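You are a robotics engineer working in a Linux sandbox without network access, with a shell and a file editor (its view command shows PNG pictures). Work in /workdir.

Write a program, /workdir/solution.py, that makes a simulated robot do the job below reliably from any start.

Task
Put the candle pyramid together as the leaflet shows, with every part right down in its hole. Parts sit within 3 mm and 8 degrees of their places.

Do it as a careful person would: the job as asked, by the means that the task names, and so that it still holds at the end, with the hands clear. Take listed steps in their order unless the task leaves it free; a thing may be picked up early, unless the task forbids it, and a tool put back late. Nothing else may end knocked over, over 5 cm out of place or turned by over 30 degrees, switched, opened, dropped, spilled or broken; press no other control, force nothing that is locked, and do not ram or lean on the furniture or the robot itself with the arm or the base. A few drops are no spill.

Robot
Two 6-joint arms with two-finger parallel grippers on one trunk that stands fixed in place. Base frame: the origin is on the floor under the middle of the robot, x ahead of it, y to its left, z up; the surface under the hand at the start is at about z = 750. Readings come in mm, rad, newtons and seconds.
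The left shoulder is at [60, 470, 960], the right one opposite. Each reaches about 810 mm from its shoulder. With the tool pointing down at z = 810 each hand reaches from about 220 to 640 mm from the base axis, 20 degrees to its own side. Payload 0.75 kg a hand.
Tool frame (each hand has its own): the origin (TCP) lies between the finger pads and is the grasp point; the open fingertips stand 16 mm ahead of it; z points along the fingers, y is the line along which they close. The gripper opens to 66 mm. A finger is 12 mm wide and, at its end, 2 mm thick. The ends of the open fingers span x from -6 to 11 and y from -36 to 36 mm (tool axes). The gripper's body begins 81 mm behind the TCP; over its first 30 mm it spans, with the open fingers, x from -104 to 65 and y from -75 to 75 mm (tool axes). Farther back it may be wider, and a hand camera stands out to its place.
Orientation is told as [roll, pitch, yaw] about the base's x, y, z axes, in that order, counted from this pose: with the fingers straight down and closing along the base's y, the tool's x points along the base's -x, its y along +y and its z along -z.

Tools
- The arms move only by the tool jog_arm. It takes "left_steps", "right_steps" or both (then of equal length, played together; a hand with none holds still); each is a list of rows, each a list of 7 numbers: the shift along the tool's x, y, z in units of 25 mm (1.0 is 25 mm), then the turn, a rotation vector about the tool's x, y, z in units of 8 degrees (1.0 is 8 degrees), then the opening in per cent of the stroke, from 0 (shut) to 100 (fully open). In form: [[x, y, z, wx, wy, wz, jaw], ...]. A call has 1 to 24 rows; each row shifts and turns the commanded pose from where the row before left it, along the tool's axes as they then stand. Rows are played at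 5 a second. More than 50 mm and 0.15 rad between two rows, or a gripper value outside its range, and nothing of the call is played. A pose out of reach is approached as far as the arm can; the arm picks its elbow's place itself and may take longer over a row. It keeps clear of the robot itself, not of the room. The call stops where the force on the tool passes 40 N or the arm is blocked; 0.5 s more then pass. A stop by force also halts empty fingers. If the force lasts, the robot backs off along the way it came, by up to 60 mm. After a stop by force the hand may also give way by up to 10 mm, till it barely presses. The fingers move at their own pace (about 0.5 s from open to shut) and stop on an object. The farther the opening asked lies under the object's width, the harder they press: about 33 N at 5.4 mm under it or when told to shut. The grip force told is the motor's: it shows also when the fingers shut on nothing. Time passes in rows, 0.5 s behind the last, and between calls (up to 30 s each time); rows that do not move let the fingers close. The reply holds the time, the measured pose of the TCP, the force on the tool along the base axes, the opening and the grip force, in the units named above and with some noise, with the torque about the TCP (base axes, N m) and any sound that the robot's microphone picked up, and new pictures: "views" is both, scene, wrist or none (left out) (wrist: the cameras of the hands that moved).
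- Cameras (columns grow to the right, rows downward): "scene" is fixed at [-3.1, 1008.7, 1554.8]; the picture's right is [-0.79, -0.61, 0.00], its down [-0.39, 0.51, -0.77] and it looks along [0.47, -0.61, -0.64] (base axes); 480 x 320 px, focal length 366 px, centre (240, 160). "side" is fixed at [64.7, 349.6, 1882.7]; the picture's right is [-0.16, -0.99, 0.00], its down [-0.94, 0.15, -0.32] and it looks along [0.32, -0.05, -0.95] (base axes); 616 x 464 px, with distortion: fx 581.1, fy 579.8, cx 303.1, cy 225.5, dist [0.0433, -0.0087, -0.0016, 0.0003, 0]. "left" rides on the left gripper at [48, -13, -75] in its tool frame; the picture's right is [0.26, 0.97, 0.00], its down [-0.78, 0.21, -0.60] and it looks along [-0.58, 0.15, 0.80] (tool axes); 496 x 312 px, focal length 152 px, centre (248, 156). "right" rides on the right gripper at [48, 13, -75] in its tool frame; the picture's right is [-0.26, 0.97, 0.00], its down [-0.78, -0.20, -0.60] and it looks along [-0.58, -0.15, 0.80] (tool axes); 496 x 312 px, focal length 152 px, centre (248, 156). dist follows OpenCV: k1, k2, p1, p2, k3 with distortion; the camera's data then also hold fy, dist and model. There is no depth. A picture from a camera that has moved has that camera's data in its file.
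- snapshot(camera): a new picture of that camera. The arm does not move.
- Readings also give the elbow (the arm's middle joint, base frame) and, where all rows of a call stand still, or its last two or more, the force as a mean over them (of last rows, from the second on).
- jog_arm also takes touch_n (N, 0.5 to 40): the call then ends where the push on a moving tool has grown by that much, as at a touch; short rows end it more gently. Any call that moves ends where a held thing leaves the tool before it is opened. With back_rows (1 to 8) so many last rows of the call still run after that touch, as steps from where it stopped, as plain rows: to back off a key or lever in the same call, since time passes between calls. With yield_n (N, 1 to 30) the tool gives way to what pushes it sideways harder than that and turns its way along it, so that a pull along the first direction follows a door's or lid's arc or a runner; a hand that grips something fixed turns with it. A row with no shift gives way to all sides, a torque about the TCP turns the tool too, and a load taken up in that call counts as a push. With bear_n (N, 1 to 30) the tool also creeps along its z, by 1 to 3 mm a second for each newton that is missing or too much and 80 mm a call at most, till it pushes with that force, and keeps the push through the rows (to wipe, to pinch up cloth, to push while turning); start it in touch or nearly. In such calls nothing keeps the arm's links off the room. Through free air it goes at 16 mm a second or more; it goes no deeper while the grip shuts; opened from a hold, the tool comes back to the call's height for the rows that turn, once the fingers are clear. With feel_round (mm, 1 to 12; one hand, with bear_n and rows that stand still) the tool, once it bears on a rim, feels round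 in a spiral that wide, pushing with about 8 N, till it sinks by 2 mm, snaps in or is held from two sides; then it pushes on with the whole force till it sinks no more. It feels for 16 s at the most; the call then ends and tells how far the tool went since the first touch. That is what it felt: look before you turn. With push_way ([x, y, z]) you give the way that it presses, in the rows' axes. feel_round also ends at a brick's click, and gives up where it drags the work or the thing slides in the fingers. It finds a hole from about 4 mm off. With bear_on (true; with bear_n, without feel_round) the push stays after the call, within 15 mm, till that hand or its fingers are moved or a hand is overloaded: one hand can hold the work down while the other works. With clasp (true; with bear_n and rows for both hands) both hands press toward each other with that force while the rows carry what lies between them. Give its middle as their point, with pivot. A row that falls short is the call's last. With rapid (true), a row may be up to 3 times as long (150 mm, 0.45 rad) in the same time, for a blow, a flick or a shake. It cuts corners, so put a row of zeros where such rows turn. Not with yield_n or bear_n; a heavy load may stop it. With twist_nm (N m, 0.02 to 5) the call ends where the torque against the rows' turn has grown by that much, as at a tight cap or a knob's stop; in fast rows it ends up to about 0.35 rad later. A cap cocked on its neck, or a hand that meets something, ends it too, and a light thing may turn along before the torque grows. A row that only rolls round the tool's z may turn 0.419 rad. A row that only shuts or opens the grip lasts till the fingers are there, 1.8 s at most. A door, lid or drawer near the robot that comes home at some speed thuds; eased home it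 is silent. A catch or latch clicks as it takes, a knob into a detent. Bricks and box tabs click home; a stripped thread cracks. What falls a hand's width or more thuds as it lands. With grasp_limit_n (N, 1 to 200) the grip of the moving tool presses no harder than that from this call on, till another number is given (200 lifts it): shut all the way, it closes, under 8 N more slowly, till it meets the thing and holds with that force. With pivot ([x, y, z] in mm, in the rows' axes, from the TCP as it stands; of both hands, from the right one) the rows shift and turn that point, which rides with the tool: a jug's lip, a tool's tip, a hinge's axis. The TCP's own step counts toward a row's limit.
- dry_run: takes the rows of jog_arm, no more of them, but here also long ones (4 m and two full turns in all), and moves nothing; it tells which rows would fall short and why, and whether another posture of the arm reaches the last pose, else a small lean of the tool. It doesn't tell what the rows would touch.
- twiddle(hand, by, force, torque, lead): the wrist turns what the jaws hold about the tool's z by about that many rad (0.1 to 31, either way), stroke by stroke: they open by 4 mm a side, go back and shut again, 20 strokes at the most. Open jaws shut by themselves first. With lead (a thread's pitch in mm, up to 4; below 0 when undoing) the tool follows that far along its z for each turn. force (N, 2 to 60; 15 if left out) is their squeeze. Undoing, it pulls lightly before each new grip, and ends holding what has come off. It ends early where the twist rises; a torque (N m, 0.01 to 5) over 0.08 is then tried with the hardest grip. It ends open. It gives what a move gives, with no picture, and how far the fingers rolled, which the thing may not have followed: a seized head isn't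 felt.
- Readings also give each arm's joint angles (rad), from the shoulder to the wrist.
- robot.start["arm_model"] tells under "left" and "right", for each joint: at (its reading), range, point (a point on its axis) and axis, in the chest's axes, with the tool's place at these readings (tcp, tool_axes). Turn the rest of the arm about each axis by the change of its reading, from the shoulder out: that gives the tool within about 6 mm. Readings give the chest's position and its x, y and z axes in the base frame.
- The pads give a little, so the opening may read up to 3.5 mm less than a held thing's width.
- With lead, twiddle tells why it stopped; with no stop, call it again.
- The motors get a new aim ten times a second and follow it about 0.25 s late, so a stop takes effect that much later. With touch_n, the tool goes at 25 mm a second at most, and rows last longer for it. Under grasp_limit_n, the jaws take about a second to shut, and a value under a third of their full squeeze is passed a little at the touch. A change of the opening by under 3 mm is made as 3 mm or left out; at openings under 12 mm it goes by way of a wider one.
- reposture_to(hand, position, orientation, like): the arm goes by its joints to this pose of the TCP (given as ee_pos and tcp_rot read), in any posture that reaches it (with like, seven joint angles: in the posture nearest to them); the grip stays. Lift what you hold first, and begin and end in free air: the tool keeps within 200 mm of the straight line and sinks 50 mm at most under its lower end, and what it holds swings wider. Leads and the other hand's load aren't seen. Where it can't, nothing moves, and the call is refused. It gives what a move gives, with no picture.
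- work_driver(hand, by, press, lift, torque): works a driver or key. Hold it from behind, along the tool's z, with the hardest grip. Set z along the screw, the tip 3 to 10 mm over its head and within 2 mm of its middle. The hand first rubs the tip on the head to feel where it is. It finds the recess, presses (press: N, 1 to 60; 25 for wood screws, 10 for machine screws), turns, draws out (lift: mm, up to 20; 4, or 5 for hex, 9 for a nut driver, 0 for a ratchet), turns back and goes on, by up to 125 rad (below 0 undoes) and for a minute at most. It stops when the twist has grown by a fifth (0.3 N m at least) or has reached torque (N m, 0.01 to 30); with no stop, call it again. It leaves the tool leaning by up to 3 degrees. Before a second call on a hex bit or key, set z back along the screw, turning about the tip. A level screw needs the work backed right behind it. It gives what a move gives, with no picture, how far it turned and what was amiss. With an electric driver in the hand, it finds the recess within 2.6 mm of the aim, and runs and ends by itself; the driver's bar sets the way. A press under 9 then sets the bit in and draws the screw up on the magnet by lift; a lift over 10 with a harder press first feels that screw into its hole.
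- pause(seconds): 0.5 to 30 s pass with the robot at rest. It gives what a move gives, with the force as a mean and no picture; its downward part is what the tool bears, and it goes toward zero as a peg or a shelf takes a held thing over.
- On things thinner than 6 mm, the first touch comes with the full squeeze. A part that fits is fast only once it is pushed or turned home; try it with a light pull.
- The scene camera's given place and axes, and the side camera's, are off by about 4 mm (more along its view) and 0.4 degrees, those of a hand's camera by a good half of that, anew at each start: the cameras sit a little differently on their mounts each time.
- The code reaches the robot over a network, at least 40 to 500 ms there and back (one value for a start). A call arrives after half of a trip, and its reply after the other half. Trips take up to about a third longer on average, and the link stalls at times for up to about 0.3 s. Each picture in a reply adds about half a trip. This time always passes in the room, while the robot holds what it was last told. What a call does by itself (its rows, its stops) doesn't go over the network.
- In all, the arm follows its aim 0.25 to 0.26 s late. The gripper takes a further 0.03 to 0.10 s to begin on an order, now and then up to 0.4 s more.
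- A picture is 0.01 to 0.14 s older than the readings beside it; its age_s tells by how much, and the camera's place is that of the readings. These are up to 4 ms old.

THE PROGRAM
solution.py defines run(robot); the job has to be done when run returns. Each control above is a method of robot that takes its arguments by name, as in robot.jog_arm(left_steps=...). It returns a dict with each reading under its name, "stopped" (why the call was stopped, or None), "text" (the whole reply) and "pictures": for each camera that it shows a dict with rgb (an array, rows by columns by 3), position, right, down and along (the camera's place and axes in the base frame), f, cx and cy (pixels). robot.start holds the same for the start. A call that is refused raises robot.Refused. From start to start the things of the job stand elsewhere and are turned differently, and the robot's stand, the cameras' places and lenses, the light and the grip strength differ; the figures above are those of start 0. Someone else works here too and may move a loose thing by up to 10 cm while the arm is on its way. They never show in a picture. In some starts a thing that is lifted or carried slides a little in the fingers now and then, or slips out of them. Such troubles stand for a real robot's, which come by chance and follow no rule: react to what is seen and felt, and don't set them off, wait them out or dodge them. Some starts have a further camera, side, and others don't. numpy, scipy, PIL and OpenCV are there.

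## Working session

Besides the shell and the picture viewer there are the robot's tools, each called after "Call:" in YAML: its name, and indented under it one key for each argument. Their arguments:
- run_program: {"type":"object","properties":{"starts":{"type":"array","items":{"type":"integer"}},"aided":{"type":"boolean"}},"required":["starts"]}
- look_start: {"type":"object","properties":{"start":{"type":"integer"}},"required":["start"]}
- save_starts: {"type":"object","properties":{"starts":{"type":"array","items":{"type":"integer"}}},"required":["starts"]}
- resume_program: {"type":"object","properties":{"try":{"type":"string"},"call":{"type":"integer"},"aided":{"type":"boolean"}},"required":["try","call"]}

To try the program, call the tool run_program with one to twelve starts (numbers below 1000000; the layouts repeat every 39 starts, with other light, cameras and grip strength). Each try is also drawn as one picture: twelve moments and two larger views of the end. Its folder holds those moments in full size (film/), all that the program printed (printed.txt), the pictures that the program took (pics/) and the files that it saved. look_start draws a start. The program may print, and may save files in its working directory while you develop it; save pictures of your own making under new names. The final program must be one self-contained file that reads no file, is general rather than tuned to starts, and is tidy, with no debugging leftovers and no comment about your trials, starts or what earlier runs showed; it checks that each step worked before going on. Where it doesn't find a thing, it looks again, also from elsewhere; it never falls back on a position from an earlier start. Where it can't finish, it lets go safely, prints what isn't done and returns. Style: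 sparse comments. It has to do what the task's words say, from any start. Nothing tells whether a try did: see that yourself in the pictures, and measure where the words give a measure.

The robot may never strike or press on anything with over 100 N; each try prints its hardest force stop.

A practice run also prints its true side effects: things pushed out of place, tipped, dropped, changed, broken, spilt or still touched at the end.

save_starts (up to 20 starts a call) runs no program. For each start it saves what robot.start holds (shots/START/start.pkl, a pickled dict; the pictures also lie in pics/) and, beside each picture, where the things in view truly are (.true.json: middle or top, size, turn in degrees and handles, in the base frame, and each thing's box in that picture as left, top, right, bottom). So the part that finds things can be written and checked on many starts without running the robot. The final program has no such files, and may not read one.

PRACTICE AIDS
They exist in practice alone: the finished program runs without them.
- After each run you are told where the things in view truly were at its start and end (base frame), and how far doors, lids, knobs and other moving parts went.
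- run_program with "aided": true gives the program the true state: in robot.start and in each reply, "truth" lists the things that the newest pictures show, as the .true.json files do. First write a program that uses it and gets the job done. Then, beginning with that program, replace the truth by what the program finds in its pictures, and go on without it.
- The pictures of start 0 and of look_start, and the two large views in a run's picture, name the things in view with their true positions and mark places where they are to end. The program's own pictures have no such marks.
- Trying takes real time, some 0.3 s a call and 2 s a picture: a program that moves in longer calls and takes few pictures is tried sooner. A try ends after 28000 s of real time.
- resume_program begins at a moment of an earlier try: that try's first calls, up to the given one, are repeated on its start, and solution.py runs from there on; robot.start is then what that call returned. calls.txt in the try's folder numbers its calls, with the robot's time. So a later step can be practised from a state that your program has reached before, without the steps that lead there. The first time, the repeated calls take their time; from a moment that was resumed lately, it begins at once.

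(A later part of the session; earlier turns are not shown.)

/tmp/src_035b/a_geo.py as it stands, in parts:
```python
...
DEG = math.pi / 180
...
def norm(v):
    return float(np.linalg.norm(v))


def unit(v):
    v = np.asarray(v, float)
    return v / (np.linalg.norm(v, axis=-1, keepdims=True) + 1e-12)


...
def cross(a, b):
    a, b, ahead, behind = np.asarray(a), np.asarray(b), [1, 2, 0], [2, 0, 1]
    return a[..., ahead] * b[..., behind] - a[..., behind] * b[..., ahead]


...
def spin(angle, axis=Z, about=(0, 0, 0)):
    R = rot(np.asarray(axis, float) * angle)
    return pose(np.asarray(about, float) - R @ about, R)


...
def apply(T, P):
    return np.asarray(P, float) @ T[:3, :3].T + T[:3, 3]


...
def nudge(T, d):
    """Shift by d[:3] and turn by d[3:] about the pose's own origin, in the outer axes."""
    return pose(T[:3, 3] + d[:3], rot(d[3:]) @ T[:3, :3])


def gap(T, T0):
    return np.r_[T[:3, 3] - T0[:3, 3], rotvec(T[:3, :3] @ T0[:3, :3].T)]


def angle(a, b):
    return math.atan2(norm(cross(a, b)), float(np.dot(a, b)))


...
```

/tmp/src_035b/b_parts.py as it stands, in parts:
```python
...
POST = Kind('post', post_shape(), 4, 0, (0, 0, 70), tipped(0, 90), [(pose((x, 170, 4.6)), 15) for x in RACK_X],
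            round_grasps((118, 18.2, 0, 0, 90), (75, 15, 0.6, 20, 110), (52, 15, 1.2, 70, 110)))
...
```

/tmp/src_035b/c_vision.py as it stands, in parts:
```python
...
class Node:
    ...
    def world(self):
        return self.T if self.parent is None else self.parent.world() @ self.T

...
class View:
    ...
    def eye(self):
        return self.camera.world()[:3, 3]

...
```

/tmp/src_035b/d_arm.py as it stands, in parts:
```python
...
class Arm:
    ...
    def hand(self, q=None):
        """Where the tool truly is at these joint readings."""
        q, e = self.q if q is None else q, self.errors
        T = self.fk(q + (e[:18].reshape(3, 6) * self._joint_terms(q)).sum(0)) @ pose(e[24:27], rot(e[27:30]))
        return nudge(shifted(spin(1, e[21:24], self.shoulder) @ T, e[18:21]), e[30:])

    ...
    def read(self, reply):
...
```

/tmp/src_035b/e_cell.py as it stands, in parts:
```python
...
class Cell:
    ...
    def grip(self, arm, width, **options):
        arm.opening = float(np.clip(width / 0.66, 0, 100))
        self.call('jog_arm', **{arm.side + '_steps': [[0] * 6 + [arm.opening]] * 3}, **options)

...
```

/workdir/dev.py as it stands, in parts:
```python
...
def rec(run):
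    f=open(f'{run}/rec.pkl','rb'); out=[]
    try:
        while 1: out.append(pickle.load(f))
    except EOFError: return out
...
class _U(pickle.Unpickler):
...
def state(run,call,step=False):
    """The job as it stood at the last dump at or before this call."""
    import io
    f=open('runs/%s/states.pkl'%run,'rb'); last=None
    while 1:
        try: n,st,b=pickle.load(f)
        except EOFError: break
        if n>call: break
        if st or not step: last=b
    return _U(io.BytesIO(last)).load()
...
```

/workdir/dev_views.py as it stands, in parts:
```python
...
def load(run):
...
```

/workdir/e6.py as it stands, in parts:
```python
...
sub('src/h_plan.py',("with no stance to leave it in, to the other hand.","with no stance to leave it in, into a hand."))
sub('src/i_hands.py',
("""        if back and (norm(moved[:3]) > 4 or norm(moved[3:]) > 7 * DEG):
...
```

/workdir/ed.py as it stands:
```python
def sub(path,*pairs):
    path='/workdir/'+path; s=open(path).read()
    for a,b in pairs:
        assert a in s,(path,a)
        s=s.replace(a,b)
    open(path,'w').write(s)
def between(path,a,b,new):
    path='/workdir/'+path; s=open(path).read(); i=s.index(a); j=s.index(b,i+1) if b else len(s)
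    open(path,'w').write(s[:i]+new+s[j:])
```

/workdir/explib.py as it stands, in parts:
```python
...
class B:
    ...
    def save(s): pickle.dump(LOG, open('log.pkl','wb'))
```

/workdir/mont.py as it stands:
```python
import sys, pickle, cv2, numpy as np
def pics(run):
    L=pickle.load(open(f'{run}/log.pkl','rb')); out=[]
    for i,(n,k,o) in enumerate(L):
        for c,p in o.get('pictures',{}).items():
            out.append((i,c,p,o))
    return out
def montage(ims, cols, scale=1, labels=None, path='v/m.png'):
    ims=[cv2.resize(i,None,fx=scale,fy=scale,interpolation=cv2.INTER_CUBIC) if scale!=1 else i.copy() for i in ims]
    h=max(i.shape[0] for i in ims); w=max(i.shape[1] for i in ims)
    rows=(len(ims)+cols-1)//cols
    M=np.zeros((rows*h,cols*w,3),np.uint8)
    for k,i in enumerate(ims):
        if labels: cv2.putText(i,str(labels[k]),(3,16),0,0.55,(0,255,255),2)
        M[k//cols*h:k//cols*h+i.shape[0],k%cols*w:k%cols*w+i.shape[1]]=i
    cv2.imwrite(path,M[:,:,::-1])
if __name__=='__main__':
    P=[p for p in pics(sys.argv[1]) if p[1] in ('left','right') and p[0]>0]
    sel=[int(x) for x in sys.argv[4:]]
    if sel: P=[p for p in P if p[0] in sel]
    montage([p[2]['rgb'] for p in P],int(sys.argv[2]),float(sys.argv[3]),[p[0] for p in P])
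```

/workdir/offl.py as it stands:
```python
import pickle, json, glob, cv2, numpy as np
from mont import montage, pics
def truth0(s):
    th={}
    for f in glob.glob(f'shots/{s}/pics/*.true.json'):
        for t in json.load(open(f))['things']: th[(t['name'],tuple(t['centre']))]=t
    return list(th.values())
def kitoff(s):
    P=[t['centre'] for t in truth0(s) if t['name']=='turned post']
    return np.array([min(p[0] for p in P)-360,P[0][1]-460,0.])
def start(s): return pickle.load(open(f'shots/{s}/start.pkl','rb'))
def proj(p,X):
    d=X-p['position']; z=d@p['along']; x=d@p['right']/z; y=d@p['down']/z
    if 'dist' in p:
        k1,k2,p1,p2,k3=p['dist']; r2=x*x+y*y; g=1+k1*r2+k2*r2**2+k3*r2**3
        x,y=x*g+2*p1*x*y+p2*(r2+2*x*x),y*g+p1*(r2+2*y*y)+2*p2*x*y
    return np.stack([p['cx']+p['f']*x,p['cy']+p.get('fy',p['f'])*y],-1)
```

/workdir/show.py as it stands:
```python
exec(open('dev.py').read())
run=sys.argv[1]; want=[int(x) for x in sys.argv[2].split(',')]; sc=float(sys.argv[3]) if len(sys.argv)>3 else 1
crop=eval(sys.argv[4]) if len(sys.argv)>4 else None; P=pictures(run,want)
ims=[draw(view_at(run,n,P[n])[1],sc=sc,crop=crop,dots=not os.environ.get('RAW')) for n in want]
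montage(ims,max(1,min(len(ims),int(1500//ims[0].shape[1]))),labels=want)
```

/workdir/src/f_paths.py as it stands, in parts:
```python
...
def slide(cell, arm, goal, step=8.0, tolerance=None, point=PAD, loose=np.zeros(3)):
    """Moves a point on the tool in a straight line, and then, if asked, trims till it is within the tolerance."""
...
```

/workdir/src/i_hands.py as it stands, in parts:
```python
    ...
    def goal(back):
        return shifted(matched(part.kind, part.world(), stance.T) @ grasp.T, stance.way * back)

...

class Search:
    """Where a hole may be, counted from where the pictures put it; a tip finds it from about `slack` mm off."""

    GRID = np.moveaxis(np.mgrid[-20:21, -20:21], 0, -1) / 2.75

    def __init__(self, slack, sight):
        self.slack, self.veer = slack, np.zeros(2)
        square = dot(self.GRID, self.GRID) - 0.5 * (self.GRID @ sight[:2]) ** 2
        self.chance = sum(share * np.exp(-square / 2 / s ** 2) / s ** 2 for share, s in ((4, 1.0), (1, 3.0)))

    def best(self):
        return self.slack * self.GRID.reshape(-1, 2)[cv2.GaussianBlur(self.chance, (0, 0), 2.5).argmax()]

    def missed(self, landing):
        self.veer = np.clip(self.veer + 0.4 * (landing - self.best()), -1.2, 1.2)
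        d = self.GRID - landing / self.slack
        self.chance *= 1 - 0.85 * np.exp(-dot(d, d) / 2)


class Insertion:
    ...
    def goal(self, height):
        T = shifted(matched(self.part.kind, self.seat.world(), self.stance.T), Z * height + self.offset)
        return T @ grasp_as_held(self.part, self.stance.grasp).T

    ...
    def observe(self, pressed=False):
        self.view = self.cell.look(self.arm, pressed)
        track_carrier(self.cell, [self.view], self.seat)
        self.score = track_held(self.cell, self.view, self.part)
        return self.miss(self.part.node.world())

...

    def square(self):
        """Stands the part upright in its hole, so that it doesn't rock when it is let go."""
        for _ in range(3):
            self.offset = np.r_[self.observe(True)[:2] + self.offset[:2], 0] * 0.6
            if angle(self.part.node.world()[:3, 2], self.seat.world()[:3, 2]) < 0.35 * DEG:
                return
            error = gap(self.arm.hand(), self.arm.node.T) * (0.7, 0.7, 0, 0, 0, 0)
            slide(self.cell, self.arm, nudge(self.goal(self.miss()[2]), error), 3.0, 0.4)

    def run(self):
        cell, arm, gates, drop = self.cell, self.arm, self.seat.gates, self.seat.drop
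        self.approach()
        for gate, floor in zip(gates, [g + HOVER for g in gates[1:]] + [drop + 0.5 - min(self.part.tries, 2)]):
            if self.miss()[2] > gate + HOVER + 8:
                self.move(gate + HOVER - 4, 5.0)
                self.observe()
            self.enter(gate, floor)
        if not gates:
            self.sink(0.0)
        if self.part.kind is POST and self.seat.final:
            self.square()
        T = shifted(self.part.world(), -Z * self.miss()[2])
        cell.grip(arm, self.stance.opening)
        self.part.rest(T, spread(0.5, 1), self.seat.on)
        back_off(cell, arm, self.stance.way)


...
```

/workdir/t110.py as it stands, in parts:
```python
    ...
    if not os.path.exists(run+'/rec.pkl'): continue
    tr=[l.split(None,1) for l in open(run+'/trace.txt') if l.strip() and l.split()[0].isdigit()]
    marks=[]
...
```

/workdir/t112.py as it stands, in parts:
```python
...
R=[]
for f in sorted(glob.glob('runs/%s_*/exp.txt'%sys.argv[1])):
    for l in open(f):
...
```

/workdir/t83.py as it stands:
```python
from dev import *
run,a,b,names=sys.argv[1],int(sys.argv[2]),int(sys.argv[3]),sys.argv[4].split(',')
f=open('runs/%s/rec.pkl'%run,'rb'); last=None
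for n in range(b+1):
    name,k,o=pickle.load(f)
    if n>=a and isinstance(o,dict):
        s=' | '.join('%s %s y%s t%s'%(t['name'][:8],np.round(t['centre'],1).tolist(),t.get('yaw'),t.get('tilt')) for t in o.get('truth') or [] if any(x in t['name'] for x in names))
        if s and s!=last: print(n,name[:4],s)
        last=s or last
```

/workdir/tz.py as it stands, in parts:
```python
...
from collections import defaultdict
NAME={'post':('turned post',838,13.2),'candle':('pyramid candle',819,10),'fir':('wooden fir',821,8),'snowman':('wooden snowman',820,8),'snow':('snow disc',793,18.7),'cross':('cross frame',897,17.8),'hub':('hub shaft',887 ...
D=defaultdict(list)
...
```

```bash
cd /workdir && sed -n '60,100p' dev.py; cat > t113.py <<'E'
from dev import *
import glob,sys,io
from dev import _U
out=[]
for run in sorted(sum((glob.glob('runs/%s_*'%p) for p in sys.argv[1].split(',')),[])):
    if not os.path.exists(run+'/rec.pkl'): continue
    tr=[l.split(None,1) for l in open(run+'/trace.txt') if l.strip() and l.split()[0].isdigit()]
    marks=[]
    for i,(n,s) in enumerate(tr):
        if s.startswith('square'):
            j=i+1; last=None
            while j<len(tr) and tr[j][1].lstrip().startswith('P '): last=tr[j]; j+=1
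            if last: marks.append((int(last[0]),j-i-1))
    f=open(run+'/rec.pkl','rb'); rec=[]
    while 1:
        try: name,k,o=pickle.load(f)
        except Exception: break
        rec.append((name,[t for t in (o.get('truth') or [])] if isinstance(o,dict) else []))
        if marks and len(rec)>marks[-1][0]+8: break
    S={}; f=open(run+'/states.pkl','rb')
    while 1:
        try: n,st,b=pickle.load(f)
        except EOFError: break
        if any(n in (m,m+3) for m,_ in marks) and n not in S: S[n]=b
    for n,cnt in marks:
        if cnt==3 or n not in S or n+3 not in S: continue
        try: j0,j1=(_U(io.BytesIO(S[k])).load() for k in (n,n+3))
        except Exception as e: print(e); continue
        c=j0.cell; p=next(p for p in c.parts if p.arm); T=p.node.world(); H=p.arm.node.T
        y=unit(H[:3,1]*(1,1,0)); x=cross(y,Z); A=np.array([x,y])
        up=c.base.world()[:3,2]
        p1=min((q for q in j1.cell.parts if q.kind is POST),key=lambda q:norm(q.world()[:3,3]-T[:3,3]))
        def tp(i): return min((t for t in rec[i][1] if 'post' in t['name']),key=lambda t:norm(np.subtract(t['centre'],apply(T,70*Z))))
        a,b=tp(n),tp(n+2)
        out.append((*(A@(T[:3,2]-up)/DEG),*(A@(p1.world()[:3,2]-up)/DEG),*(A@np.subtract(a['centre'],b['centre'])),a['tilt'],*(A@(up-Z)/DEG),a['centre'][2],abs(a['yaw']-b['yaw'])>8,int(run[14:])))
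out=np.array(out); np.save('/tmp/o113.npy',out)
ok=out[out[:,10]==0]
print(len(out),'held est',ok[:,:2].mean(0),ok[:,:2].std(0),'free est',ok[:,2:4].mean(0),ok[:,2:4].std(0),'true shift',ok[:,4:6].mean(0),ok[:,4:6].std(0),'tilt1',ok[:,6].mean(),'kit up',ok[:,7:9].mean(0),ok[:,7:9].std(0))
print(np.corrcoef(ok[:,[0,1,2,3,4,5,7,8]].T).round(2))
print(out[out[:,10]>0])
for s in np.unique(out[:,11]): print(int(s),out[out[:,11]==s][:,6],out[out[:,11]==s][:,2:4].mean(0),out[out[:,11]==s][:,4:6].mean(0),out[out[:,11]==s][:,7:9].mean(0))
E
python t113.py 034,035,038
```

```text
    f=open('runs/%s/states.pkl'%run,'rb'); last=None
    while 1:
        try: n,st,b=pickle.load(f)
        except EOFError: break
        if n>call: break
        if st or not step: last=b
    return _U(io.BytesIO(last)).load()
def pictures(run,calls):
    f=open('runs/%s/rec.pkl'%run,'rb'); out={}
    for n in range(max(calls)+1):
        o=pickle.load(f)[2]
        if n in calls: out[n]=dec(o)['pictures']
    return out
def view_at(run,n,pic=None):
    j=state(run,n); c=j.cell; (name,p),=(pic or pictures(run,[n])[n]).items()
    if name in c.fixed: return j,View(p,c.fixed[name],c.mat(name,p),c.stage())
    arm=getattr(c,name); T=arm.node.T; bodies=[b for b in c.stage() if b is not arm.body]; arm.node.T=T
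    return j,View(p,Node(arm.mount,arm.node),c.mat(name,p),bodies,arm.node)
114 held est [-0.02 -0.01] [0.17 0.12] free est [0.06 0.08] [0.29 0.09] true shift [-0.33 -0.08] [0.85 0.61] tilt1 0.375 kit up [-0.  0.] [0. 0.]
[[ 1.    0.13  0.06  0.14  0.11 -0.07 -0.22 -0.15]
 [ 0.13  1.    0.11 -0.   -0.03  0.14 -0.08  0.  ]
 [ 0.06  0.11  1.    0.45 -0.24 -0.22 -0.03  0.13]
 [ 0.14 -0.    0.45  1.   -0.12 -0.18  0.03  0.04]
 [ 0.11 -0.03 -0.24 -0.12  1.    0.7   0.03 -0.07]
 [-0.07  0.14 -0.22 -0.18  0.7   1.    0.17 -0.1 ]
 [-0.22 -0.08 -0.03  0.03  0.03  0.17  1.   -0.09]
 [-0.15  0.    0.13  0.04 -0.07 -0.1  -0.09  1.  ]]
[[ -0.19  -0.06  -2.96  -0.12 -18.82   4.8    1.    -0.     0.01 839.     1.   187.  ]
 [ -0.28  -0.2    0.39  -0.04  -1.77  -3.86   1.     0.     0.01 839.     1.   193.  ]]
118 [1. 1. 0.] [0.15 0.11] [-1.08 -0.11] [0.   0.01]
119 [1. 0. 0.] [0.22 0.05] [-0.31 -0.11] [-0.01 -0.  ]
120 [1. 0. 0.] [0.16 0.1 ] [-0.6  -0.28] [0. 0.]
121 [1. 1. 1. 0.] [0.12 0.04] [-0.52 -0.15] [ 0. -0.]
123 [0. 0.] [-0.28  0.11] [-0.43 -0.25] [-0.  0.]
124 [1. 1. 1. 0.] [0.27 0.16] [-0.46 -0.17] [0.   0.01]
125 [1. 1. 1. 0.] [0.32 0.07] [-0.34  0.09] [-0. -0.]
127 [0. 0. 0. 0.] [-0.26  0.05] [-0.11  0.18] [-0.01 -0.  ]
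128 [0. 0. 0. 0.] [-0.36  0.09] [-0.23 -0.09] [-0.01  0.  ]
130 [1. 0. 1. 0.] [0.27 0.13] [-0.79 -0.12] [-0.    0.01]
134 [0. 0.] [0.11 0.04] [0. 0.] [-0.    0.01]
135 [0. 0.] [-0.46 -0.12] [0.3  0.64] [-0.01  0.01]
136 [0. 0. 0. 0.] [0.05 0.09] [ 0.21 -0.45] [-0.  0.]
137 [0. 0. 0.] [0.15 0.05] [ 0.17 -0.29] [-0.  0.]
140 [1. 1. 0.] [0.16 0.08] [-0.6  -0.28] [-0.  0.]
141 [1. 1. 0.] [0.07 0.07] [-0.89 -0.45] [-0.  0.]
143 [1. 0. 0. 0.] [0.23 0.09] [-0.23 -0.09] [ 0.   -0.01]
144 [1. 0. 0. 0.] [0.13 0.15] [-0.35 -0.49] [-0.01  0.  ]
145 [0. 1. 1. 1.] [0.23 0.08] [-0.45 -0.21] [0.   0.01]
147 [0. 0. 0. 0.] [-0.3   0.03] [0. 0.] [ 0.01 -0.  ]
149 [0. 0. 0.] [-0.2  0.1] [0.27 0.38] [-0.  0.]
153 [1.] [0.63 0.25] [0. 0.] [ 0. -0.]
159 [0. 0. 0.] [0.11 0.14] [-0.29 -0.17] [ 0. -0.]
168 [1. 0. 0.] [0.   0.13] [-0.6  -0.28] [-0.01 -0.  ]
170 [1. 1. 0. 1.] [0.09 0.09] [-0.9   0.15] [-0. -0.]
171 [0. 0.] [-0.37  0.01] [-0.47 -0.17] [-0.01 -0.01]
174 [1. 0. 0.] [0.14 0.1 ] [0. 0.] [-0.01  0.01]
176 [0. 1. 0.] [-0.19  0.1 ] [-0.29 -0.17] [-0.  0.]
177 [0. 1.] [ 0.25 -0.01] [-0.38 -0.32] [-0.  0.]
180 [1. 1. 0.] [0.25 0.08] [-0.6  -0.28] [-0.    0.01]
182 [0. 0. 1.] [0.3  0.16] [-0.58 -0.34] [0. 0.]
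185 [1. 0. 1. 0.] [0.05 0.05] [1.04 1.21] [ 0.01 -0.  ]
187 [1. 1. 0. 0.] [-0.44  0.03] [-5.48  0.96] [-0.    0.01]
193 [1. 1. 1. 1.] [0.18 0.06] [-0.89 -1.17] [0.   0.01]
194 [0. 0. 0. 1.] [-0.28  0.07] [-0.32  0.15] [ 0.01 -0.  ]
```

```bash
cd /workdir && python - <<'E'
s=open('t113.py').read()
s=s.replace("if last: marks.append((int(last[0]),j-i-1))","if last: marks.append((int(last[0]),j-i-1)); taken[int(last[0])]=int([a for a,b in tr[:i] if b.lstrip().startswith('taken')][-1])")
s=s.replace("    marks=[]\n","    marks=[]; taken={}\n")
s=s.replace("    S={};","    pre={m:max(k for k in range(t) if rec[k][0]=='snapshot') for m,t in taken.items()}\n    S={};")
s=s.replace("n in (m,m+3)","n in (m,m+3,pre[m])")
s=s.replace("if cnt==3 or n not in S","if n not in S")
s=s.replace("        out.append((","""        c2=_U(io.BytesIO(S[pre[n]])).load().cell; H2=getattr(c2,p.arm.side).node.T
        p2=min((q for q in c2.parts if q.kind is POST),key=lambda q:norm(apply(q.world(),118*Z)-H2[:3,3])); y2=unit(H2[:3,1]*(1,1,0)); A2=np.array([cross(y2,Z),y2])
        if cnt==3: continue
        out.append((""")
s=s.replace("int(run[14:])))","int(run[14:]),*(A2@(p2.world()[:3,2]-c2.kit.T[:3,2])/DEG),p.arm.mount[0,3],p.arm.mount[2,3],np.degrees(math.asin(H[2,0]))))")
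s=s[:s.index('print(np.corrcoef')]
s+='''
print('rack est',ok[:,12:14].mean(0),ok[:,12:14].std(0))
print(np.corrcoef(ok[:,[0,2,12,4,6,14,15]].T).round(2))
for cols in ([0,12],[0,2],[0,2,12]):
    A=np.c_[ok[:,cols],np.ones(len(ok))]; k=np.linalg.lstsq(A,ok[:,4],rcond=None)[0]; print(cols,k,(ok[:,4]-A@k).std())
for s in np.unique(out[:,11]): print(int(s),out[out[:,11]==s][:,6],out[out[:,11]==s][:,2],out[out[:,11]==s][:,12],out[out[:,11]==s][:,4])
'''
s=s.replace("ok=out[out[:,10]==0]","ok=out[(out[:,10]==0)&(np.abs(out[:,4])<2.5)]")
open('t113.py','w').write(s)
E
python t113.py 034,035,038
```

```text
114 held est [-0.01 -0.  ] [0.17 0.12] free est [0.07 0.08] [0.29 0.09] true shift [-0.39 -0.12] [0.56 0.39] tilt1 0.36936936936936937 kit up [-0.  0.] [0. 0.]
rack est [0.9  0.05] [5.45 0.42]
[[ 1.    0.03 -0.14  0.35 -0.6  -0.21  0.15]
 [ 0.03  1.   -0.23 -0.18  0.28 -0.07  0.15]
 [-0.14 -0.23  1.   -0.02 -0.03  0.15 -0.11]
 [ 0.35 -0.18 -0.02  1.   -0.52 -0.14  0.12]
 [-0.6   0.28 -0.03 -0.52  1.    0.03  0.01]
 [-0.21 -0.07  0.15 -0.14  0.03  1.   -0.73]
 [ 0.15  0.15 -0.11  0.12  0.01 -0.73  1.  ]]
[0, 12] [ 1.17  0.   -0.38] 0.5249828915223624
[0, 2] [ 1.18 -0.37 -0.35] 0.5145333768933504
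[0, 2, 12] [ 1.17 -0.37 -0.   -0.35] 0.5144659390482567
118 [1. 1. 0.] [0.16 0.17 0.13] [0.4  0.36 0.62] [-0.94 -1.37 -0.94]
119 [1. 0. 0.] [0.05 0.26 0.37] [0.16 0.48 0.37] [-0.94  0.    0.  ]
120 [1. 0. 0.] [0.09 0.12 0.28] [0.36 0.25 0.47] [-0.94 -0.87  0.  ]
121 [1. 1. 1. 0.] [ 0.35  0.33  0.53 -0.73] [ 0.33  0.19  0.54 56.49] [-0.98 -0.59 -0.51  0.  ]
123 [0. 0.] [-0.08 -0.49] [0.02 0.23] [-0.87  0.  ]
124 [1. 1. 1. 0.] [0.36 0.21 0.2  0.3 ] [0.24 0.15 0.65 0.24] [ 0.   -0.99 -0.86  0.  ]
125 [1. 1. 1. 0.] [0.36 0.27 0.31 0.33] [0.27 0.28 0.42 0.59] [-0.86  0.   -0.5   0.  ]
127 [0. 0. 0. 0.] [-0.13 -0.58 -0.12 -0.21] [-0.1  -0.08  0.07  0.49] [-1.37  0.94  0.    0.  ]
128 [0. 0. 0. 0.] [-0.58 -0.42 -0.34 -0.1 ] [ 0.48  0.03 -0.31 -0.05] [-0.94  0.    0.    0.  ]
130 [1. 0. 1. 0.] [0.   0.32 0.25 0.5 ] [0.32 0.37 0.39 0.61] [-0.87  0.   -1.37 -0.94]
134 [0. 0.] [0.15 0.07] [0.09 0.39] [0. 0.]
135 [0. 0.] [-0.49 -0.42] [-0.13  0.39] [0.6 0. ]
136 [0. 0. 0. 0.] [ 0.12 -0.03  0.13 -0.03] [0.25 0.33 0.18 0.52] [0.   0.   0.5  0.35]
137 [0. 0. 0.] [ 0.38  0.19 -0.13] [0.39 0.38 0.55] [0.51 0.   0.  ]
140 [1. 1. 0.] [0.16 0.3  0.03] [0.3  0.25 0.56] [-0.94 -0.87  0.  ]
141 [1. 1. 0.] [0.01 0.03 0.17] [0.16 0.32 0.3 ] [-0.87 -0.94 -0.87]
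143 [1. 0. 0. 0.] [0.33 0.12 0.08 0.41] [0.25 0.33 0.16 0.31] [ 0.   -0.94  0.    0.  ]
144 [1. 0. 0. 0.] [ 0.13 -0.15  0.38  0.17] [0.33 0.19 0.2  0.49] [-0.86  0.35 -0.87  0.  ]
145 [0. 1. 1. 1.] [0.27 0.28 0.17 0.21] [0.25 0.18 0.24 0.33] [-0.94  0.   -0.87  0.  ]
147 [0. 0. 0. 0.] [-0.37 -0.64  0.01 -0.2 ] [ 0.13 -0.26 -0.09  0.34] [0. 0. 0. 0.]
149 [0. 0. 0.] [-0.06 -0.57  0.03] [0.34 0.08 0.03] [0.   0.   0.82]
153 [1.] [0.63] [0.27] [0.]
159 [0. 0. 0.] [ 0.12 -0.01  0.21] [0.38 0.32 0.29] [ 0.   -0.87  0.  ]
168 [1. 0. 0.] [ 0.12 -0.01 -0.11] [0.48 0.44 0.11] [-0.94 -0.86  0.  ]
170 [1. 1. 0. 1.] [ 0.13 -0.13  0.27  0.1 ] [ 0.44  0.35 -0.99  0.25] [-1.37 -0.94  0.   -1.28]
171 [0. 0.] [-0.41 -0.33] [ 0.58 -0.37] [-0.94  0.  ]
174 [1. 0. 0.] [ 0.34 -0.03  0.11] [0.19 0.8  0.22] [0. 0. 0.]
176 [0. 1. 0.] [-0.38 -0.08 -0.1 ] [0.07 0.67 0.15] [ 0.   -0.87  0.  ]
177 [0. 1.] [0.45 0.05] [0.26 0.42] [ 0.   -0.76]
180 [1. 1. 0.] [0.09 0.12 0.53] [0.54 0.4  0.35] [-0.86 -0.94  0.  ]
182 [0. 0. 1.] [0.18 0.55 0.17] [0.42 0.3  0.46] [-0.86 -0.86  0.  ]
185 [1. 0. 1. 0.] [ 0.28  0.08 -0.45  0.27] [0.38 0.36 0.47 0.51] [-1.37  0.    6.42 -0.91]
187 [1. 1. 0. 0.] [-2.96  0.28  0.53  0.37] [ 0.4  13.57 -0.92  0.38] [-18.82  -2.16   0.    -0.93]
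193 [1. 1. 1. 1.] [ 0.35  0.39  0.01 -0.02] [0.41 0.32 0.33 0.66] [ 0.   -1.77 -0.87 -0.94]
194 [0. 0. 0. 1.] [-0.35 -0.3   0.14 -0.62] [0.36 0.15 0.08 0.65] [ 0.    0.    0.   -1.28]
```

```bash
cd /workdir && cp -r src /tmp/src_038 && python - <<'E'
from ed import *
between('src/i_hands.py','    def square(self):','    def run(self):','''    def square(self):
        """Sets a post down upright and eases the grip, for it kicks if it is let go leaning or over its seat."""
        foot = self.seat.world()[:3, 3]
        for _ in range(5):
            miss = self.observe(True) + self.offset
            self.offset = miss * (0.6, 0.6, 0)
            bias = spin(SEEMING_LEAN, unit(cross(Z, foot - self.view.eye())), foot)
            if angle(self.part.node.world()[:3, 2], (bias @ self.seat.world())[:3, 2]) < 0.25 * DEG and miss[2] < 0.9:
                break
            error = gap(self.arm.hand(), self.arm.node.T) * (0.7, 0.7, 0, 0, 0, 0)
            height = self.miss()[2] - np.clip(miss[2] + 0.4, 0, 4)
            slide(self.cell, self.arm, nudge(bias @ self.goal(height), error), 3.0, 0.35, loose=Z * (miss[2] < 0.9))
        for width in self.arm.width + np.array([3, 6.2]):
            self.cell.grip(self.arm, width)

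''')
sub('src/i_hands.py',("        if self.part.kind is POST and self.seat.final:\n","        if self.part.kind is POST and gates:\n"),
("class Search:\n","SEEMING_LEAN = 0.35 * DEG  # of an upright post, away from a camera that looks down along it\n\n\nclass Search:\n"))
E
grep -n -B3 -A22 "def square" src/i_hands.py; grep -n "def spin" -A4 src/a_geo.py; python sm.py 038_start194 | tail -70 | cut -c1-220
```

```text
476-                return False
477-        return True
478-
479:    def square(self):
480-        """Sets a post down upright and eases the grip, for it kicks if it is let go leaning or over its seat."""
481-        foot = self.seat.world()[:3, 3]
482-        for _ in range(5):
483-            miss = self.observe(True) + self.offset
484-            self.offset = miss * (0.6, 0.6, 0)
485-            bias = spin(SEEMING_LEAN, unit(cross(Z, foot - self.view.eye())), foot)
486-            if angle(self.part.node.world()[:3, 2], (bias @ self.seat.world())[:3, 2]) < 0.25 * DEG and miss[2] < 0.9:
487-                break
488-            error = gap(self.arm.hand(), self.arm.node.T) * (0.7, 0.7, 0, 0, 0, 0)
489-            height = self.miss()[2] - np.clip(miss[2] + 0.4, 0, 4)
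490-            slide(self.cell, self.arm, nudge(bias @ self.goal(height), error), 3.0, 0.35, loose=Z * (miss[2] < 0.9))
491-        for width in self.arm.width + np.array([3, 6.2]):
492-            self.cell.grip(self.arm, width)
493-
494-    def run(self):
495-        cell, arm, gates, drop = self.cell, self.arm, self.seat.gates, self.seat.drop
496-        self.approach()
497-        for gate, floor in zip(gates, [g + HOVER for g in gates[1:]] + [drop + 0.5 - min(self.part.tries, 2)]):
498-            if self.miss()[2] > gate + HOVER + 8:
499-                self.move(gate + HOVER - 4, 5.0)
500-                self.observe()
501-            self.enter(gate, floor)
59:def spin(angle, axis=Z, about=(0, 0, 0)):
60-    R = rot(np.asarray(axis, float) * angle)
61-    return pose(np.asarray(about, float) - R @ about, R)
62-
63-
038_start194 
   29 == survey 19 seated 0
   hub>@29:4/1 snow@83:4/1 fir@131:5/1 snow@197:0/0 
   204 ! replan
   snow@204:2/1 post@238:4/2 post@288:2/2 post@326:3/2 post@366:3/2 
   414 == audit [] 7
   cros@414:2/2s cand@455:2/3s cand@494:3/1 cand@532:2/1 candR>@571:4/2s cand@628:2/1 
   690 == audit [0.1] 12
   hub@690:6/2 vane@774:2/1 
   794 ! swung [0.4,0,-0.4] [0.2,0,-0.1] s 0.82
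   vane@813:3/1 vane@853:0/0 
   869 ! stopped stopped in row 7 (left hand): the held thing left the tool; the commanded pose is now the measured one
   869 ! TROUBLE the vane is not where it was in approach>reach>travel>follow>play
   871 ! forget vane
   894 == survey 19 seated 15
   vane@894:13/6s vane@1031:2/1 vaneR>@1067:3/1 vane@1117:0/0 
   1142 ! stopped stopped in row 10 (left hand): the held thing left the tool; the commanded pose is now the measured one
   1142 ! TROUBLE the vane is not where it was in approach>reach>travel>follow>play
   1144 ! forget vane
   1181 == survey 19 seated 17
   vaneR>@1181:2/1 vane@1216:2/1 
   1280 ! closer look candle 0.5
   1299 == survey 19 seated 18
   vaneR@1299:0/0 
   1315 == hand over
   1315 ! TROUBLE the hands have no place to meet in hand_over>meeting
   1318 ! put_away
   1318 ! let_go
   1325 ! forget vane
   1348 ! closer look vane 0.48
   1351 ! closer look vane 0.5
   1368 ! closer look vane 0.49
   1371 ! closer look vane 0.48
   1376 == survey 19 seated 18
   vaneR@1376:0/0 
   1381 ! TROUBLE the vane is not where it was in take>seize>reach>review>track_loose
   1383 ! forget vane
   1405 ! closer look vane 0.44
   1408 ! closer look vane 0.53
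   1425 ! closer look vane 0.45
   1430 == survey 19 seated 18
   vaneR@1430:0/0 
   1438 ! TROUBLE the vane is not where it was in take>seize>track_loose
   1440 ! forget vane
   1462 ! closer look vane 0.47
   1478 ! closer look vane 0.52
   1483 == survey 18 seated 18
   1483 ! TROUBLE a vane is missing in step
   1521 ! forget vane
   1523 == survey 18 seated 18
   1523 ! TROUBLE a vane is missing in step
  
```

```bash
cd /workdir && awk '$1>=1117 && $1<=1440' runs/038_start194/trace.txt | grep -v "^[0-9]*  [oP] " | cut -c1-170; python t83.py 038_start194 1135 1530 vane | sed 's/wooden v //g; s/\.0//g' | awk 'NR==1||NR%9==0' | cut -c1-260 | tail -30
```

```text
1117  seated vane [0.2,-0.1,-0.9] t 2.5 s 0.89
1117 == take vane l [-185,-315,15] tilt 2 g [4,12] 20 tool 18 c 1.6 t 1516 wall 2197 184 base [-0.4,-0.5]
1126  way round 14.5
1128  way round 14.5
1137  way round 14.5
1140  taken w 2.8 [0.6,0,-0.6,0.2,0.9,-0.1] s 0.83
1140 -- leave final [-4,24,184] tool 19 c 2
1142 ! stopped stopped in row 10 (left hand): the held thing left the tool; the commanded pose is now the measured one
1142 ! TROUBLE the vane is not where it was in approach>reach>travel>follow>play
1144 ! forget vane
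1181 == survey 19 seated 17
1181 == take vane r [-142,-311,15] tilt 30 g [4,12] 0 tool 30 c 0.4 t 1621 wall 2317 199 base [-0.3,-0.3]
1198  taken w 2.8 [0.1,-0.2,-0.3,0.2,0.6,0.1] s 0.82
1198 -- leave relay [-185,-315,16] tool 0 c 0.2
1213  sunk [0,0.8,0.8]
1216  seated vane [0,-0.2,-1.7] t 2.4 s 0.95
1216 == take vane l [-185,-315,14] tilt 2 g [4,12] 20 tool 18 c 2.1 t 1664 wall 2384 205 base [-0.2,-0.2]
1240  taken w 2.8 [0.2,0.1,0.2,0,0.2,-0.1] s 0.83
1240 -- leave final [-19,-13,184] tool 20 c 2
1256  sunk [0.1,-0.1,1]
1259  seated vane [0.1,-0.5,0.9] t 1.9 s 0.81
1280 ! closer look candle 0.5
1284  seated candle [0,0.1,0] t 1 s 0.68
1299 == survey 19 seated 18
1299 == take vane r [141,-365,4] tilt 30 g [4,12] 48 tool 44 c 1.9 t 1798 wall 2550 225 base [-0.3,-0.2]
1315  rolled 30 [37.5,80.9,49.2,34,29]
1315  taken w 2.8 [0.5,-0.6,-1.7,-22.1,-7,21.2] s 0.76
1315 == hand over
1315 ! TROUBLE the hands have no place to meet in hand_over>meeting
1318 ! put_away
1318 ! let_go
1325 ! forget vane
1348 ! closer look vane 0.48
1351  seated vane [0.2,-0.2,0.8] t 3.7 s 0.82
1351 ! closer look vane 0.5
1355  seated vane [0.3,-0.1,0.8] t 4.4 s 0.76
1368 ! closer look vane 0.49
1371  seated vane [0.1,-0.3,0.8] t 3.6 s 0.62
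1371 ! closer look vane 0.48
1374  seated vane [0.6,0,0.8] t 4.3 s 0.72
1376 == survey 19 seated 18
1376 == take vane r [-58,-473,11] tilt 161 g [0,-10] 170 tool 25 c 0.3 t 1932 wall 2709 256 base [-0.5,-0.2]
1381 ! TROUBLE the vane is not where it was in take>seize>reach>review>track_loose
1383 ! forget vane
1405 ! closer look vane 0.44
1408  seated vane [0.3,-0.1,0.8] t 3.5 s 0.82
1408 ! closer look vane 0.53
1412  seated vane [0.5,-0.2,0.9] t 4.6 s 0.74
1425 ! closer look vane 0.45
1428  seated vane [0.6,-0.1,0.9] t 4.3 s 0.72
1430 == survey 19 seated 18
1430 == take vane r [14,-405,7] tilt 81 g [78,2] 119 tool 38 c 0.4 t 2022 wall 2807 281 base [-0.3,-0.1]
1438 ! TROUBLE the vane is not where it was in take>seize>track_loose
1440 ! forget vane
1135 jog_ [581, 284, 946] y38 t4 | [458, 268, 946] y158 t4 | [591, 213, 946] y-22 t4 | [534, 170, 946] y-82 t4
1257 jog_ [581, 284, 946] y38 t4 | [458, 267, 946] y158 t4 | [591, 214, 946] y-22 t4
1523 snap [581, 284, 946] y38 t4 | [458, 267, 946] y158 t4 | [591, 214, 946] y-22 t4 | [535, 170, 946] y-82 t4Traceback (most recent call last):
  File "/workdir/t83.py", line 5, in <module>
    name,k,o=pickle.load(f)
             ~~~~~~~~~~~^^^
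EOFError: Ran out of input
```

```bash
cd /workdir && cat src/h_plan.py
```

```text
# ---------------------------------------------------------------- choosing grasps

def matched(kind, T, like):
    """Among a part's equal poses, the one that is nearest to `like`."""
    if not kind.folds:
        return pose(T[:3, 3], swing(like[:3, 2], T[:3, 2]) @ like[:3, :3])
    return min((T @ spin(a) for a in kind.spins()), key=lambda U: norm(gap(U, like)[3:]))


def awkwardness(arm, q):
    near_limit = np.maximum(0.25 - np.minimum(q - arm.low, arm.high - q), 0).sum()
    return 6 * near_limit + 0.35 * abs(q[3]) + 0.12 * abs(q[5]) + 3 * max(0.75 - q[2], 0) + 2 * max(0.5 - q[4], 0)


def bad_memories(cell, hand):
    return sum(1.5 for T in cell.failed if norm(hand[:3, 3] - T[:3, 3]) < 12 and norm(gap(hand, T)[3:]) < 18 * DEG)


class Stance:
    """How an arm takes or leaves a part: the grasp, the part's pose, the opening and the clear way in and out."""

    def __init__(self, site, grasp, T, opening, way, cost):
        self.arm, self.rise = site.arm, site.rise
        self.grasp, self.T, self.opening, self.way, self.cost = grasp, T, opening, way, cost


def grasp_as_held(part, planned=None, back=0.0):
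    """The grasp as the part really hangs in the hand, or that with the hand drawn back a little."""
    grasp = Grasp((0, 0, 0), 0, 0, planned.width if planned else part.arm.width + 1.5, 0)
    grasp.T = inv(matched(part.kind, part.node.T, inv(planned.T)) if planned else part.node.T) @ pose(-Z * back)
    return grasp


def clearance(cell, part, T, within=10.0, ignore=()):
    """The least distance of a part at this pose from the kit and the other parts."""
    P = apply(T, part.kind.points)
    bodies = [(b.shape, b.world()) for b in (*cell.fixtures, cell.room)]
    bodies += [(p.kind.shape, p.world()) for p in cell.parts if p is not part and p not in ignore]
    return min(shape.distance(apply(inv(U), P), within).min() for shape, U in bodies)


class Site:
    """A pose of a part, with the stances that an arm has there.

    `rise` is how far the part is lifted out or lowered in, and `aimed` tells that its tip has to be in view."""

    def __init__(self, cell, arm, part, T, rise=10.0, spins=None, ignore=()):
        self.cell, self.arm, self.part, self.T = cell, arm, part, T
        self.spins, self.ignore = part.kind.spins() if spins is None else spins, [part, *ignore]
        clear = (h for h in np.arange(rise, 160, 6) if clearance(cell, part, shifted(T, Z * h), ignore=ignore) > 6)
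        self.rise = rise and next(clear, 160)
        self.sweeps, self.reached, self.best, self.aimed, self.extra = {}, {}, {}, False, []

    def sweep(self, width, with_part):
        if (width, with_part) not in self.sweeps:
            extra = self.extra + [(self.part.kind.shape, self.T)] * with_part
            self.sweeps[width, with_part] = Sweep(self.cell, self.arm, width, None, self.ignore, extra, alone=True)
        return self.sweeps[width, with_part]

    def reachable(self, grasp):
        if grasp not in self.reached:
            arm, found = self.arm, []
            tip = inv(grasp.T @ arm.mount)[:3, 3]
            blind = self.aimed * min(max(math.atan2(abs(tip[1]), tip[2]) / DEG - 42, 0) / 10, 2.5) ** 2
            for a in self.spins:
                q = arm.ik(self.T @ spin(a) @ grasp.T)
                if arm.allows(q):
                    found.append((blind + awkwardness(arm, q) + bad_memories(self.cell, self.T @ spin(a) @ grasp.T), a))
            self.reached[grasp] = sorted(found)
        return self.reached[grasp]

    def bound(self, grasp):
        found = self.reachable(grasp)
        return found[0][0] if found else math.inf

    def stance(self, grasp):
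        if grasp not in self.best:
            best = None
            for cost, a in self.reachable(grasp):
                if best and cost >= best.cost:
                    break
                found = self.check(grasp, self.T @ spin(a), cost)
                if found and (best is None or found.cost < best.cost):
                    best = found
            self.best[grasp] = best
        return self.best[grasp]

    def as_held(self, planned=None):
        """The stance for a held part; if it hangs deep in the hand, the fingertips may just touch something."""
        return self.stance(grasp_as_held(self.part, planned)) or self.stance(grasp_as_held(self.part, planned, 3.0))

    def room(self, sweep, hand, moves, enough):
        """The least room of the hand at these shifts of its pose; negative where the arm doesn't reach."""
        for move in (moves[-1], *moves[:-1]):
            T = shifted(hand, move)
            q = self.arm.solve(T)
            reached = q is not None and q[2] > 0.5 and np.minimum(q - self.arm.low, self.arm.high - q).min() > 0.02
            enough = sweep.room(q, T, enough) if reached else -9.0
            if enough < 0:
                break
        return enough

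    def check(self, grasp, T, cost):
        hand = T @ grasp.T
        lifts = np.outer(np.linspace(0, self.rise, 2 + int(self.rise / 15)), Z)
        held = self.room(self.sweep(grasp.width, False), hand, lifts, 6.0)
        best = None
        for spare, extra in ((20, 0), (13, 0.4), (8, 1)) if held >= 0 else ():
            opening = min(grasp.width + spare, 66)
            for way in (-hand[:3, 2], unit(Z - hand[:3, 2]), Z):
                room = self.room(self.sweep(opening, True), hand, np.outer((0, 0.25, 0.6, 1), way * BACK_OFF), held)
                if room >= 0:
                    total = cost + extra + 3 * (1 - room / 6) ** 2
                    if best is None or total < best.cost:
                        best = Stance(self, grasp, T, opening, way, total)
                    if room >= 2:
                        return best
        return best


def transfer(source, target, limit=math.inf):
    """The cheapest grasp that works at both sites: its cost and the two stances."""
    best = None
    bounds = [(g.cost + source.bound(g) + target.bound(g), k) for k, g in enumerate(source.part.kind.grasps)]
    for bound, k in sorted(bounds):
        if bound >= limit:
            break
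        grasp = source.part.kind.grasps[k]
        take = source.stance(grasp)
        leave = take and target.stance(grasp)
        if leave and grasp.cost + take.cost + leave.cost < limit:
            limit = grasp.cost + take.cost + leave.cost
            best = limit, take, leave
    return best


def meeting(cell, part):
    """The holding arm's posture and the other arm's stance for passing a part from hand to hand."""
    giver, taker, found = part.arm, cell.other(part.arm), []
    for _ in range(2500):
        at = RNG.uniform((330, -150, 880), (520, 150, 1080))
        T = pose(at, rot(unit(RNG.normal(size=3)) * math.pi * RNG.random() ** 0.4))
        q = giver.ik(T @ inv(part.node.T))
        for grasp in part.kind.grasps if giver.allows(q) and awkwardness(giver, q) < 1.5 else ():
            other = taker.ik(T @ grasp.T) if grasp.cost < 1.3 else None
            if taker.allows(other):
                cost = awkwardness(giver, q) + awkwardness(taker, other) + grasp.cost + at[2] / 150
                found.append((cost, len(found), q, grasp))
    sweep = sweep_now(cell, giver)
    for _, _, q, grasp in sorted(found)[:400]:
        if sweep.room(q, enough=25.0) > 24:
            site = Site(cell, taker, part, giver.hand(q) @ part.node.T, 0)
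            site.extra = hand_bodies(giver, q, giver.width)
            stance = site.stance(grasp)
            if stance and stance.cost < 3:
                return q, stance
    raise Trouble('the hands have no place to meet')


def seats_of(cell, kind):
    """Where parts of this kind belong."""
    home = {part.kind: part.node for part in cell.parts if part.seat}
    if kind in (FIR, SNOWMAN):
        return [Seat(pose((x, 0, 19.3)), [8], home[DISC], True) for x in (PEG_AT, -PEG_AT) if DISC in home]
    if kind is VANE:
        return [Seat(spin(k * math.pi / 3) @ pose((SLOT_AT + 0.25, 0, 146.2)), [15], home[HUB], True)
                for k in range(6) if HUB in home]
    at, gates = {DISC: ((0, 0, 6.7), [18.4]), POST: ((POST_AT, POST_AT, 4.8), [15]), CROSS: ((0, 0, 129.3), [18]),
                 CANDLE: ((CUP_AT, 0, 21.5), [12.4]), HUB: ((0, 0, 38.7), [101.1, 17])}[kind]
    return [Seat(pose(apply(spin(a), at)), gates, cell.base, True) for a in QUARTERS[:kind.count]]


def vacant(cell, part, seats):
    others = [p.world()[:3, 3] for p in cell.parts if p is not part]
    return [seat for seat in seats if all(norm(seat.world()[:3, 3] - at) > 12 for at in others)]


def in_the_way(cell, kind, seat):
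    """The loose parts that lie in a seat or over it."""
    P = np.vstack([apply(seat.world(), kind.points) + Z * h for h in (0, 12, 24)])
    return [p for p in cell.parts if not p.seat and p.kind.shape.distance(apply(inv(p.world()), P), 2.0).min() < 1]


def in_holder(part):
    """The pose of the holder in which a part stands or leans, or None."""
    for T, depth in part.kind.holders:
        mouth = apply(inv(part.node.T) @ T, depth * Z)
        if norm(mouth[:2]) < 5 and abs(mouth[2] - depth) < 13 and angle(T[:3, 2], part.node.T[:3, 2]) < 20 * DEG:
            return T
    return None


def holders_of(cell, part):
    seats = [Seat(spin(1, rotvec(swing(T[:3, 2], Z)), apply(T, -8 * Z)) @ T, [depth], cell.kit)
             for T, depth in part.kind.holders if norm(gap(T, part.node.T)[:3]) > 5]
    return [seat for seat in vacant(cell, part, seats)
            if clearance(cell, part, shifted(seat.world(), Z * (seat.gates[0] + 8))) > 4]


def spots_of(cell, part, R, most):
    """Free places on the mat to lay a part at, tipped by R; those that suit both arms come first."""
    kind, found = part.kind, []
    height = 1 - (kind.points @ R[2]).min()
    for x, y, turn in itertools.product(range(-200, 50, 40), range(-400, 400, 40), range(0, 360, 30)):
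        Q = rot(Z * turn * DEG) @ R
        T = pose((x, y, height) - Q @ kind.key * (1, 1, 0), Q)
        P = apply(T, kind.points[::6]) * (1, 1, 0)
        if P[:, 0].min() > MAT_X[0] + 10 and KIT.distance(P + 13 * Z, 13.0).min() > 12.5:
            far = [norm(apply(cell.kit.T @ T, (0, 0, 0)) - arm.shoulder) for arm in cell.arms]
            found.append((max(far) + RNG.uniform(0, 60), len(found), Seat(T, [], cell.kit)))
    free = (seat for _, _, seat in sorted(found) if clearance(cell, part, shifted(seat.world(), Z * 20), 20.0) > 18)
    return list(itertools.islice(free, most))


def lay_down(cell, part):
    """The hand's pose for leaving a held part on the mat, the height to come from, the opening and the way back."""
    arm, kind = part.arm, part.kind
    spots = spots_of(cell, part, kind.rests[:2][-1] if kind.lying is None else kind.lying, 40)
    for raised, seat in itertools.product(np.radians([0, 20, 40, 60]), spots):
        T = seat.world() @ spin(-raised, Y)
        T = shifted(T, Z * (cell.kit.T[2, 3] + 5 - apply(T, kind.points)[:, 2].min()))
        stance = Site(cell, arm, part, T).as_held()
        if stance and stance.cost < 6:
            return stance.T @ inv(part.node.T), stance.rise, stance.opening, stance.way
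    sweep, found = sweep_now(cell, arm), []
    places = itertools.product(range(-180, 50, 40), range(-400, 400, 40))
    for (x, y), heading, tilt in itertools.product(places, range(-90, 91, 45), (0, 30)):
        R = tool(heading * DEG, tilt * DEG)
        hand = pose(apply(cell.kit.T, (x, y, 6 - ((sweep.points @ R[2]) - sweep.margins).min())), R)
        low, high = arm.solve(hand), arm.solve(shifted(hand, 25 * Z))
        if low is not None and high is not None and sweep.room(low) > 3:
            found.append((awkwardness(arm, low) - sweep.room(high, enough=30.0) / 10 - x / 100, len(found), hand))
    if not found:
        raise Trouble('there is no place for the %s' % part.kind.name)
    return min(found)[2], 25, min(arm.width + 15, 66), Z


def site_at(cell, arm, part, seat):
    rise = (seat.gates[0] if seat.gates else 0) + HOVER - seat.drop
    turning = [p for p in cell.parts if seat.turn and p.node.parent is seat.on]
    site = Site(cell, arm, part, shifted(seat.world(), Z * seat.drop), rise, None if seat.gates else [0.0], turning)
    site.aimed = bool(seat.gates)
    return site


class Move:
    """A part's way from where it is to a seat, in one grasp; with no stance to leave it in, into a hand."""

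    def __init__(self, part, seat, cost, take, leave):
        self.part, self.seat, self.cost, self.take, self.leave = part, seat, cost, take, leave
        self.fair = cost < (9.0 if seat.final else 11.5)


class Planner:
    """Finds the next move, by way of a holder or the mat where no single grasp will do."""

    GOOD, RELAY = 4.5, 1.5

    def __init__(self, cell):
        self.cell, self.sites = cell, {}

    def site(self, arm, part, seat):
        if (arm, part, seat) not in self.sites:
            self.sites[arm, part, seat] = (site_at(self.cell, arm, part, seat) if seat else
                                           Site(self.cell, arm, part, part.world()))
        return self.sites[arm, part, seat]

    def direct(self, part, seat, limit=math.inf, source=None):
        best = None
        for arm, extra in zip(self.cell.arms, (seat.cost, seat.cost + 0.5)):
            found = transfer(self.site(arm, part, source), self.site(arm, part, seat), limit - extra)
            if found:
                limit = found[0] + extra
                best = Move(part, seat, limit, *found[1:])
        return best

    def relayed(self, part, seats, stops, limit):
        best = None
        for stop in stops:
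            first = self.direct(part, stop, limit - self.RELAY)
            for seat in seats if first else ():
                second = self.direct(part, seat, limit - self.RELAY - first.cost, stop)
                if second:
                    limit = first.cost + self.RELAY + second.cost
                    best = Move(part, stop, limit, first.take, first.leave)
            if limit < 2 * self.GOOD - 1:
                break
        return best

    def plan(self, parts, seats):
        """The first move toward bringing one of the parts to one of the seats."""
        best = None
        for part, seat in itertools.product(parts, seats):
            best = self.direct(part, seat, best.cost if best else math.inf) or best
        for part in parts if not best or best.cost > self.GOOD else ():
            best = self.relayed(part, seats, holders_of(self.cell, part), best.cost if best else math.inf) or best
        return best or self.rescue(parts)

    def rescue(self, parts):
        """A fallen vane that suits no ordinary grasp is picked up in whatever way it offers."""
        best, limit = None, math.inf
        for part, arm in itertools.product(parts, self.cell.arms):
            site, extra = self.site(arm, part, None), 3 if part.node.T[2, 2] < 0.85 else 10
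            for grasp in PICKUPS if part.kind is VANE and in_holder(part) is None else ():
                stance = site.bound(grasp) + grasp.cost + extra < limit and site.stance(grasp)
                if stance and stance.cost + grasp.cost + extra < limit:
                    limit = stance.cost + grasp.cost + extra
                    best = Move(part, Seat(part.node.T, [], self.cell.kit), limit, stance, None)
        return best

    def detour(self, parts, seats, limit):
        """A first move by way of the mat; from there it may take a holder as well to get to a seat."""
        for part in parts:
            if part.kind.lying is not None and part.moves < 4:
                spots = spots_of(self.cell, part, part.kind.lying, 150)
                best = self.relayed(part, seats, spots, limit)
                if not best and limit == math.inf and in_holder(part) is None:
                    best = self.relayed(part, holders_of(self.cell, part), spots, limit)
                if best:
                    return best
        return None
```

```bash
cd /workdir && sed -n '1313,1327p;1376,1384p;1430,1441p' runs/038_start194/calls.txt | tr '\n' ';'; python show.py 038_start194 "1315,1322,1381,1435,1438" 1.3 | tail -3
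```

```text
1313 1817.3 s jog_arm;1314 1818.8 s jog_arm;1315 1818.9 s snapshot;1316 1821.8 s snapshot;1317 1821.8 s snapshot;1318 1824.4 s reposture_to;1319 1832.3 s reposture_to;1320 1836.1 s jog_arm;1321 1836.2 s snapshot;1322 1837.0 s reposture_to;1323 1838.4 s jog_arm;1324 1840.8 s jog_arm;1325 1842.2 s jog_arm;1326 1844.5 s jog_arm;1327 1844.6 s snapshot;1376 1932.5 s snapshot;1377 1934.5 s reposture_to;1378 1939.0 s jog_arm;1379 1939.7 s reposture_to;1380 1943.0 s jog_arm;1381 1943.0 s snapshot;1382 1943.3 s snapshot;1383 1943.4 s snapshot;1384 1945.4 s snapshot;1430 2022.3 s snapshot;1431 2030.0 s reposture_to;1432 2034.4 s jog_arm;1433 2035.2 s reposture_to;1434 2038.4 s jog_arm;1435 2038.5 s snapshot;1436 2039.4 s reposture_to;1437 2041.0 s jog_arm;1438 2041.1 s snapshot;1439 2041.2 s snapshot;1440 2041.3 s snapshot;1441 2043.2 s snapshot;Traceback (most recent call last):
  File "/workdir/show.py", line 4, in <module>
    ims=[draw(view_at(run,n,P[n])[1],sc=sc,crop=crop,dots=not os.environ.get('RAW')) for n in want]
              ~~~~~~~^^^^^^^^^^^^
  File "<string>", line 74, in view_at
ValueError: not enough values to unpack (expected 1, got 0)
```

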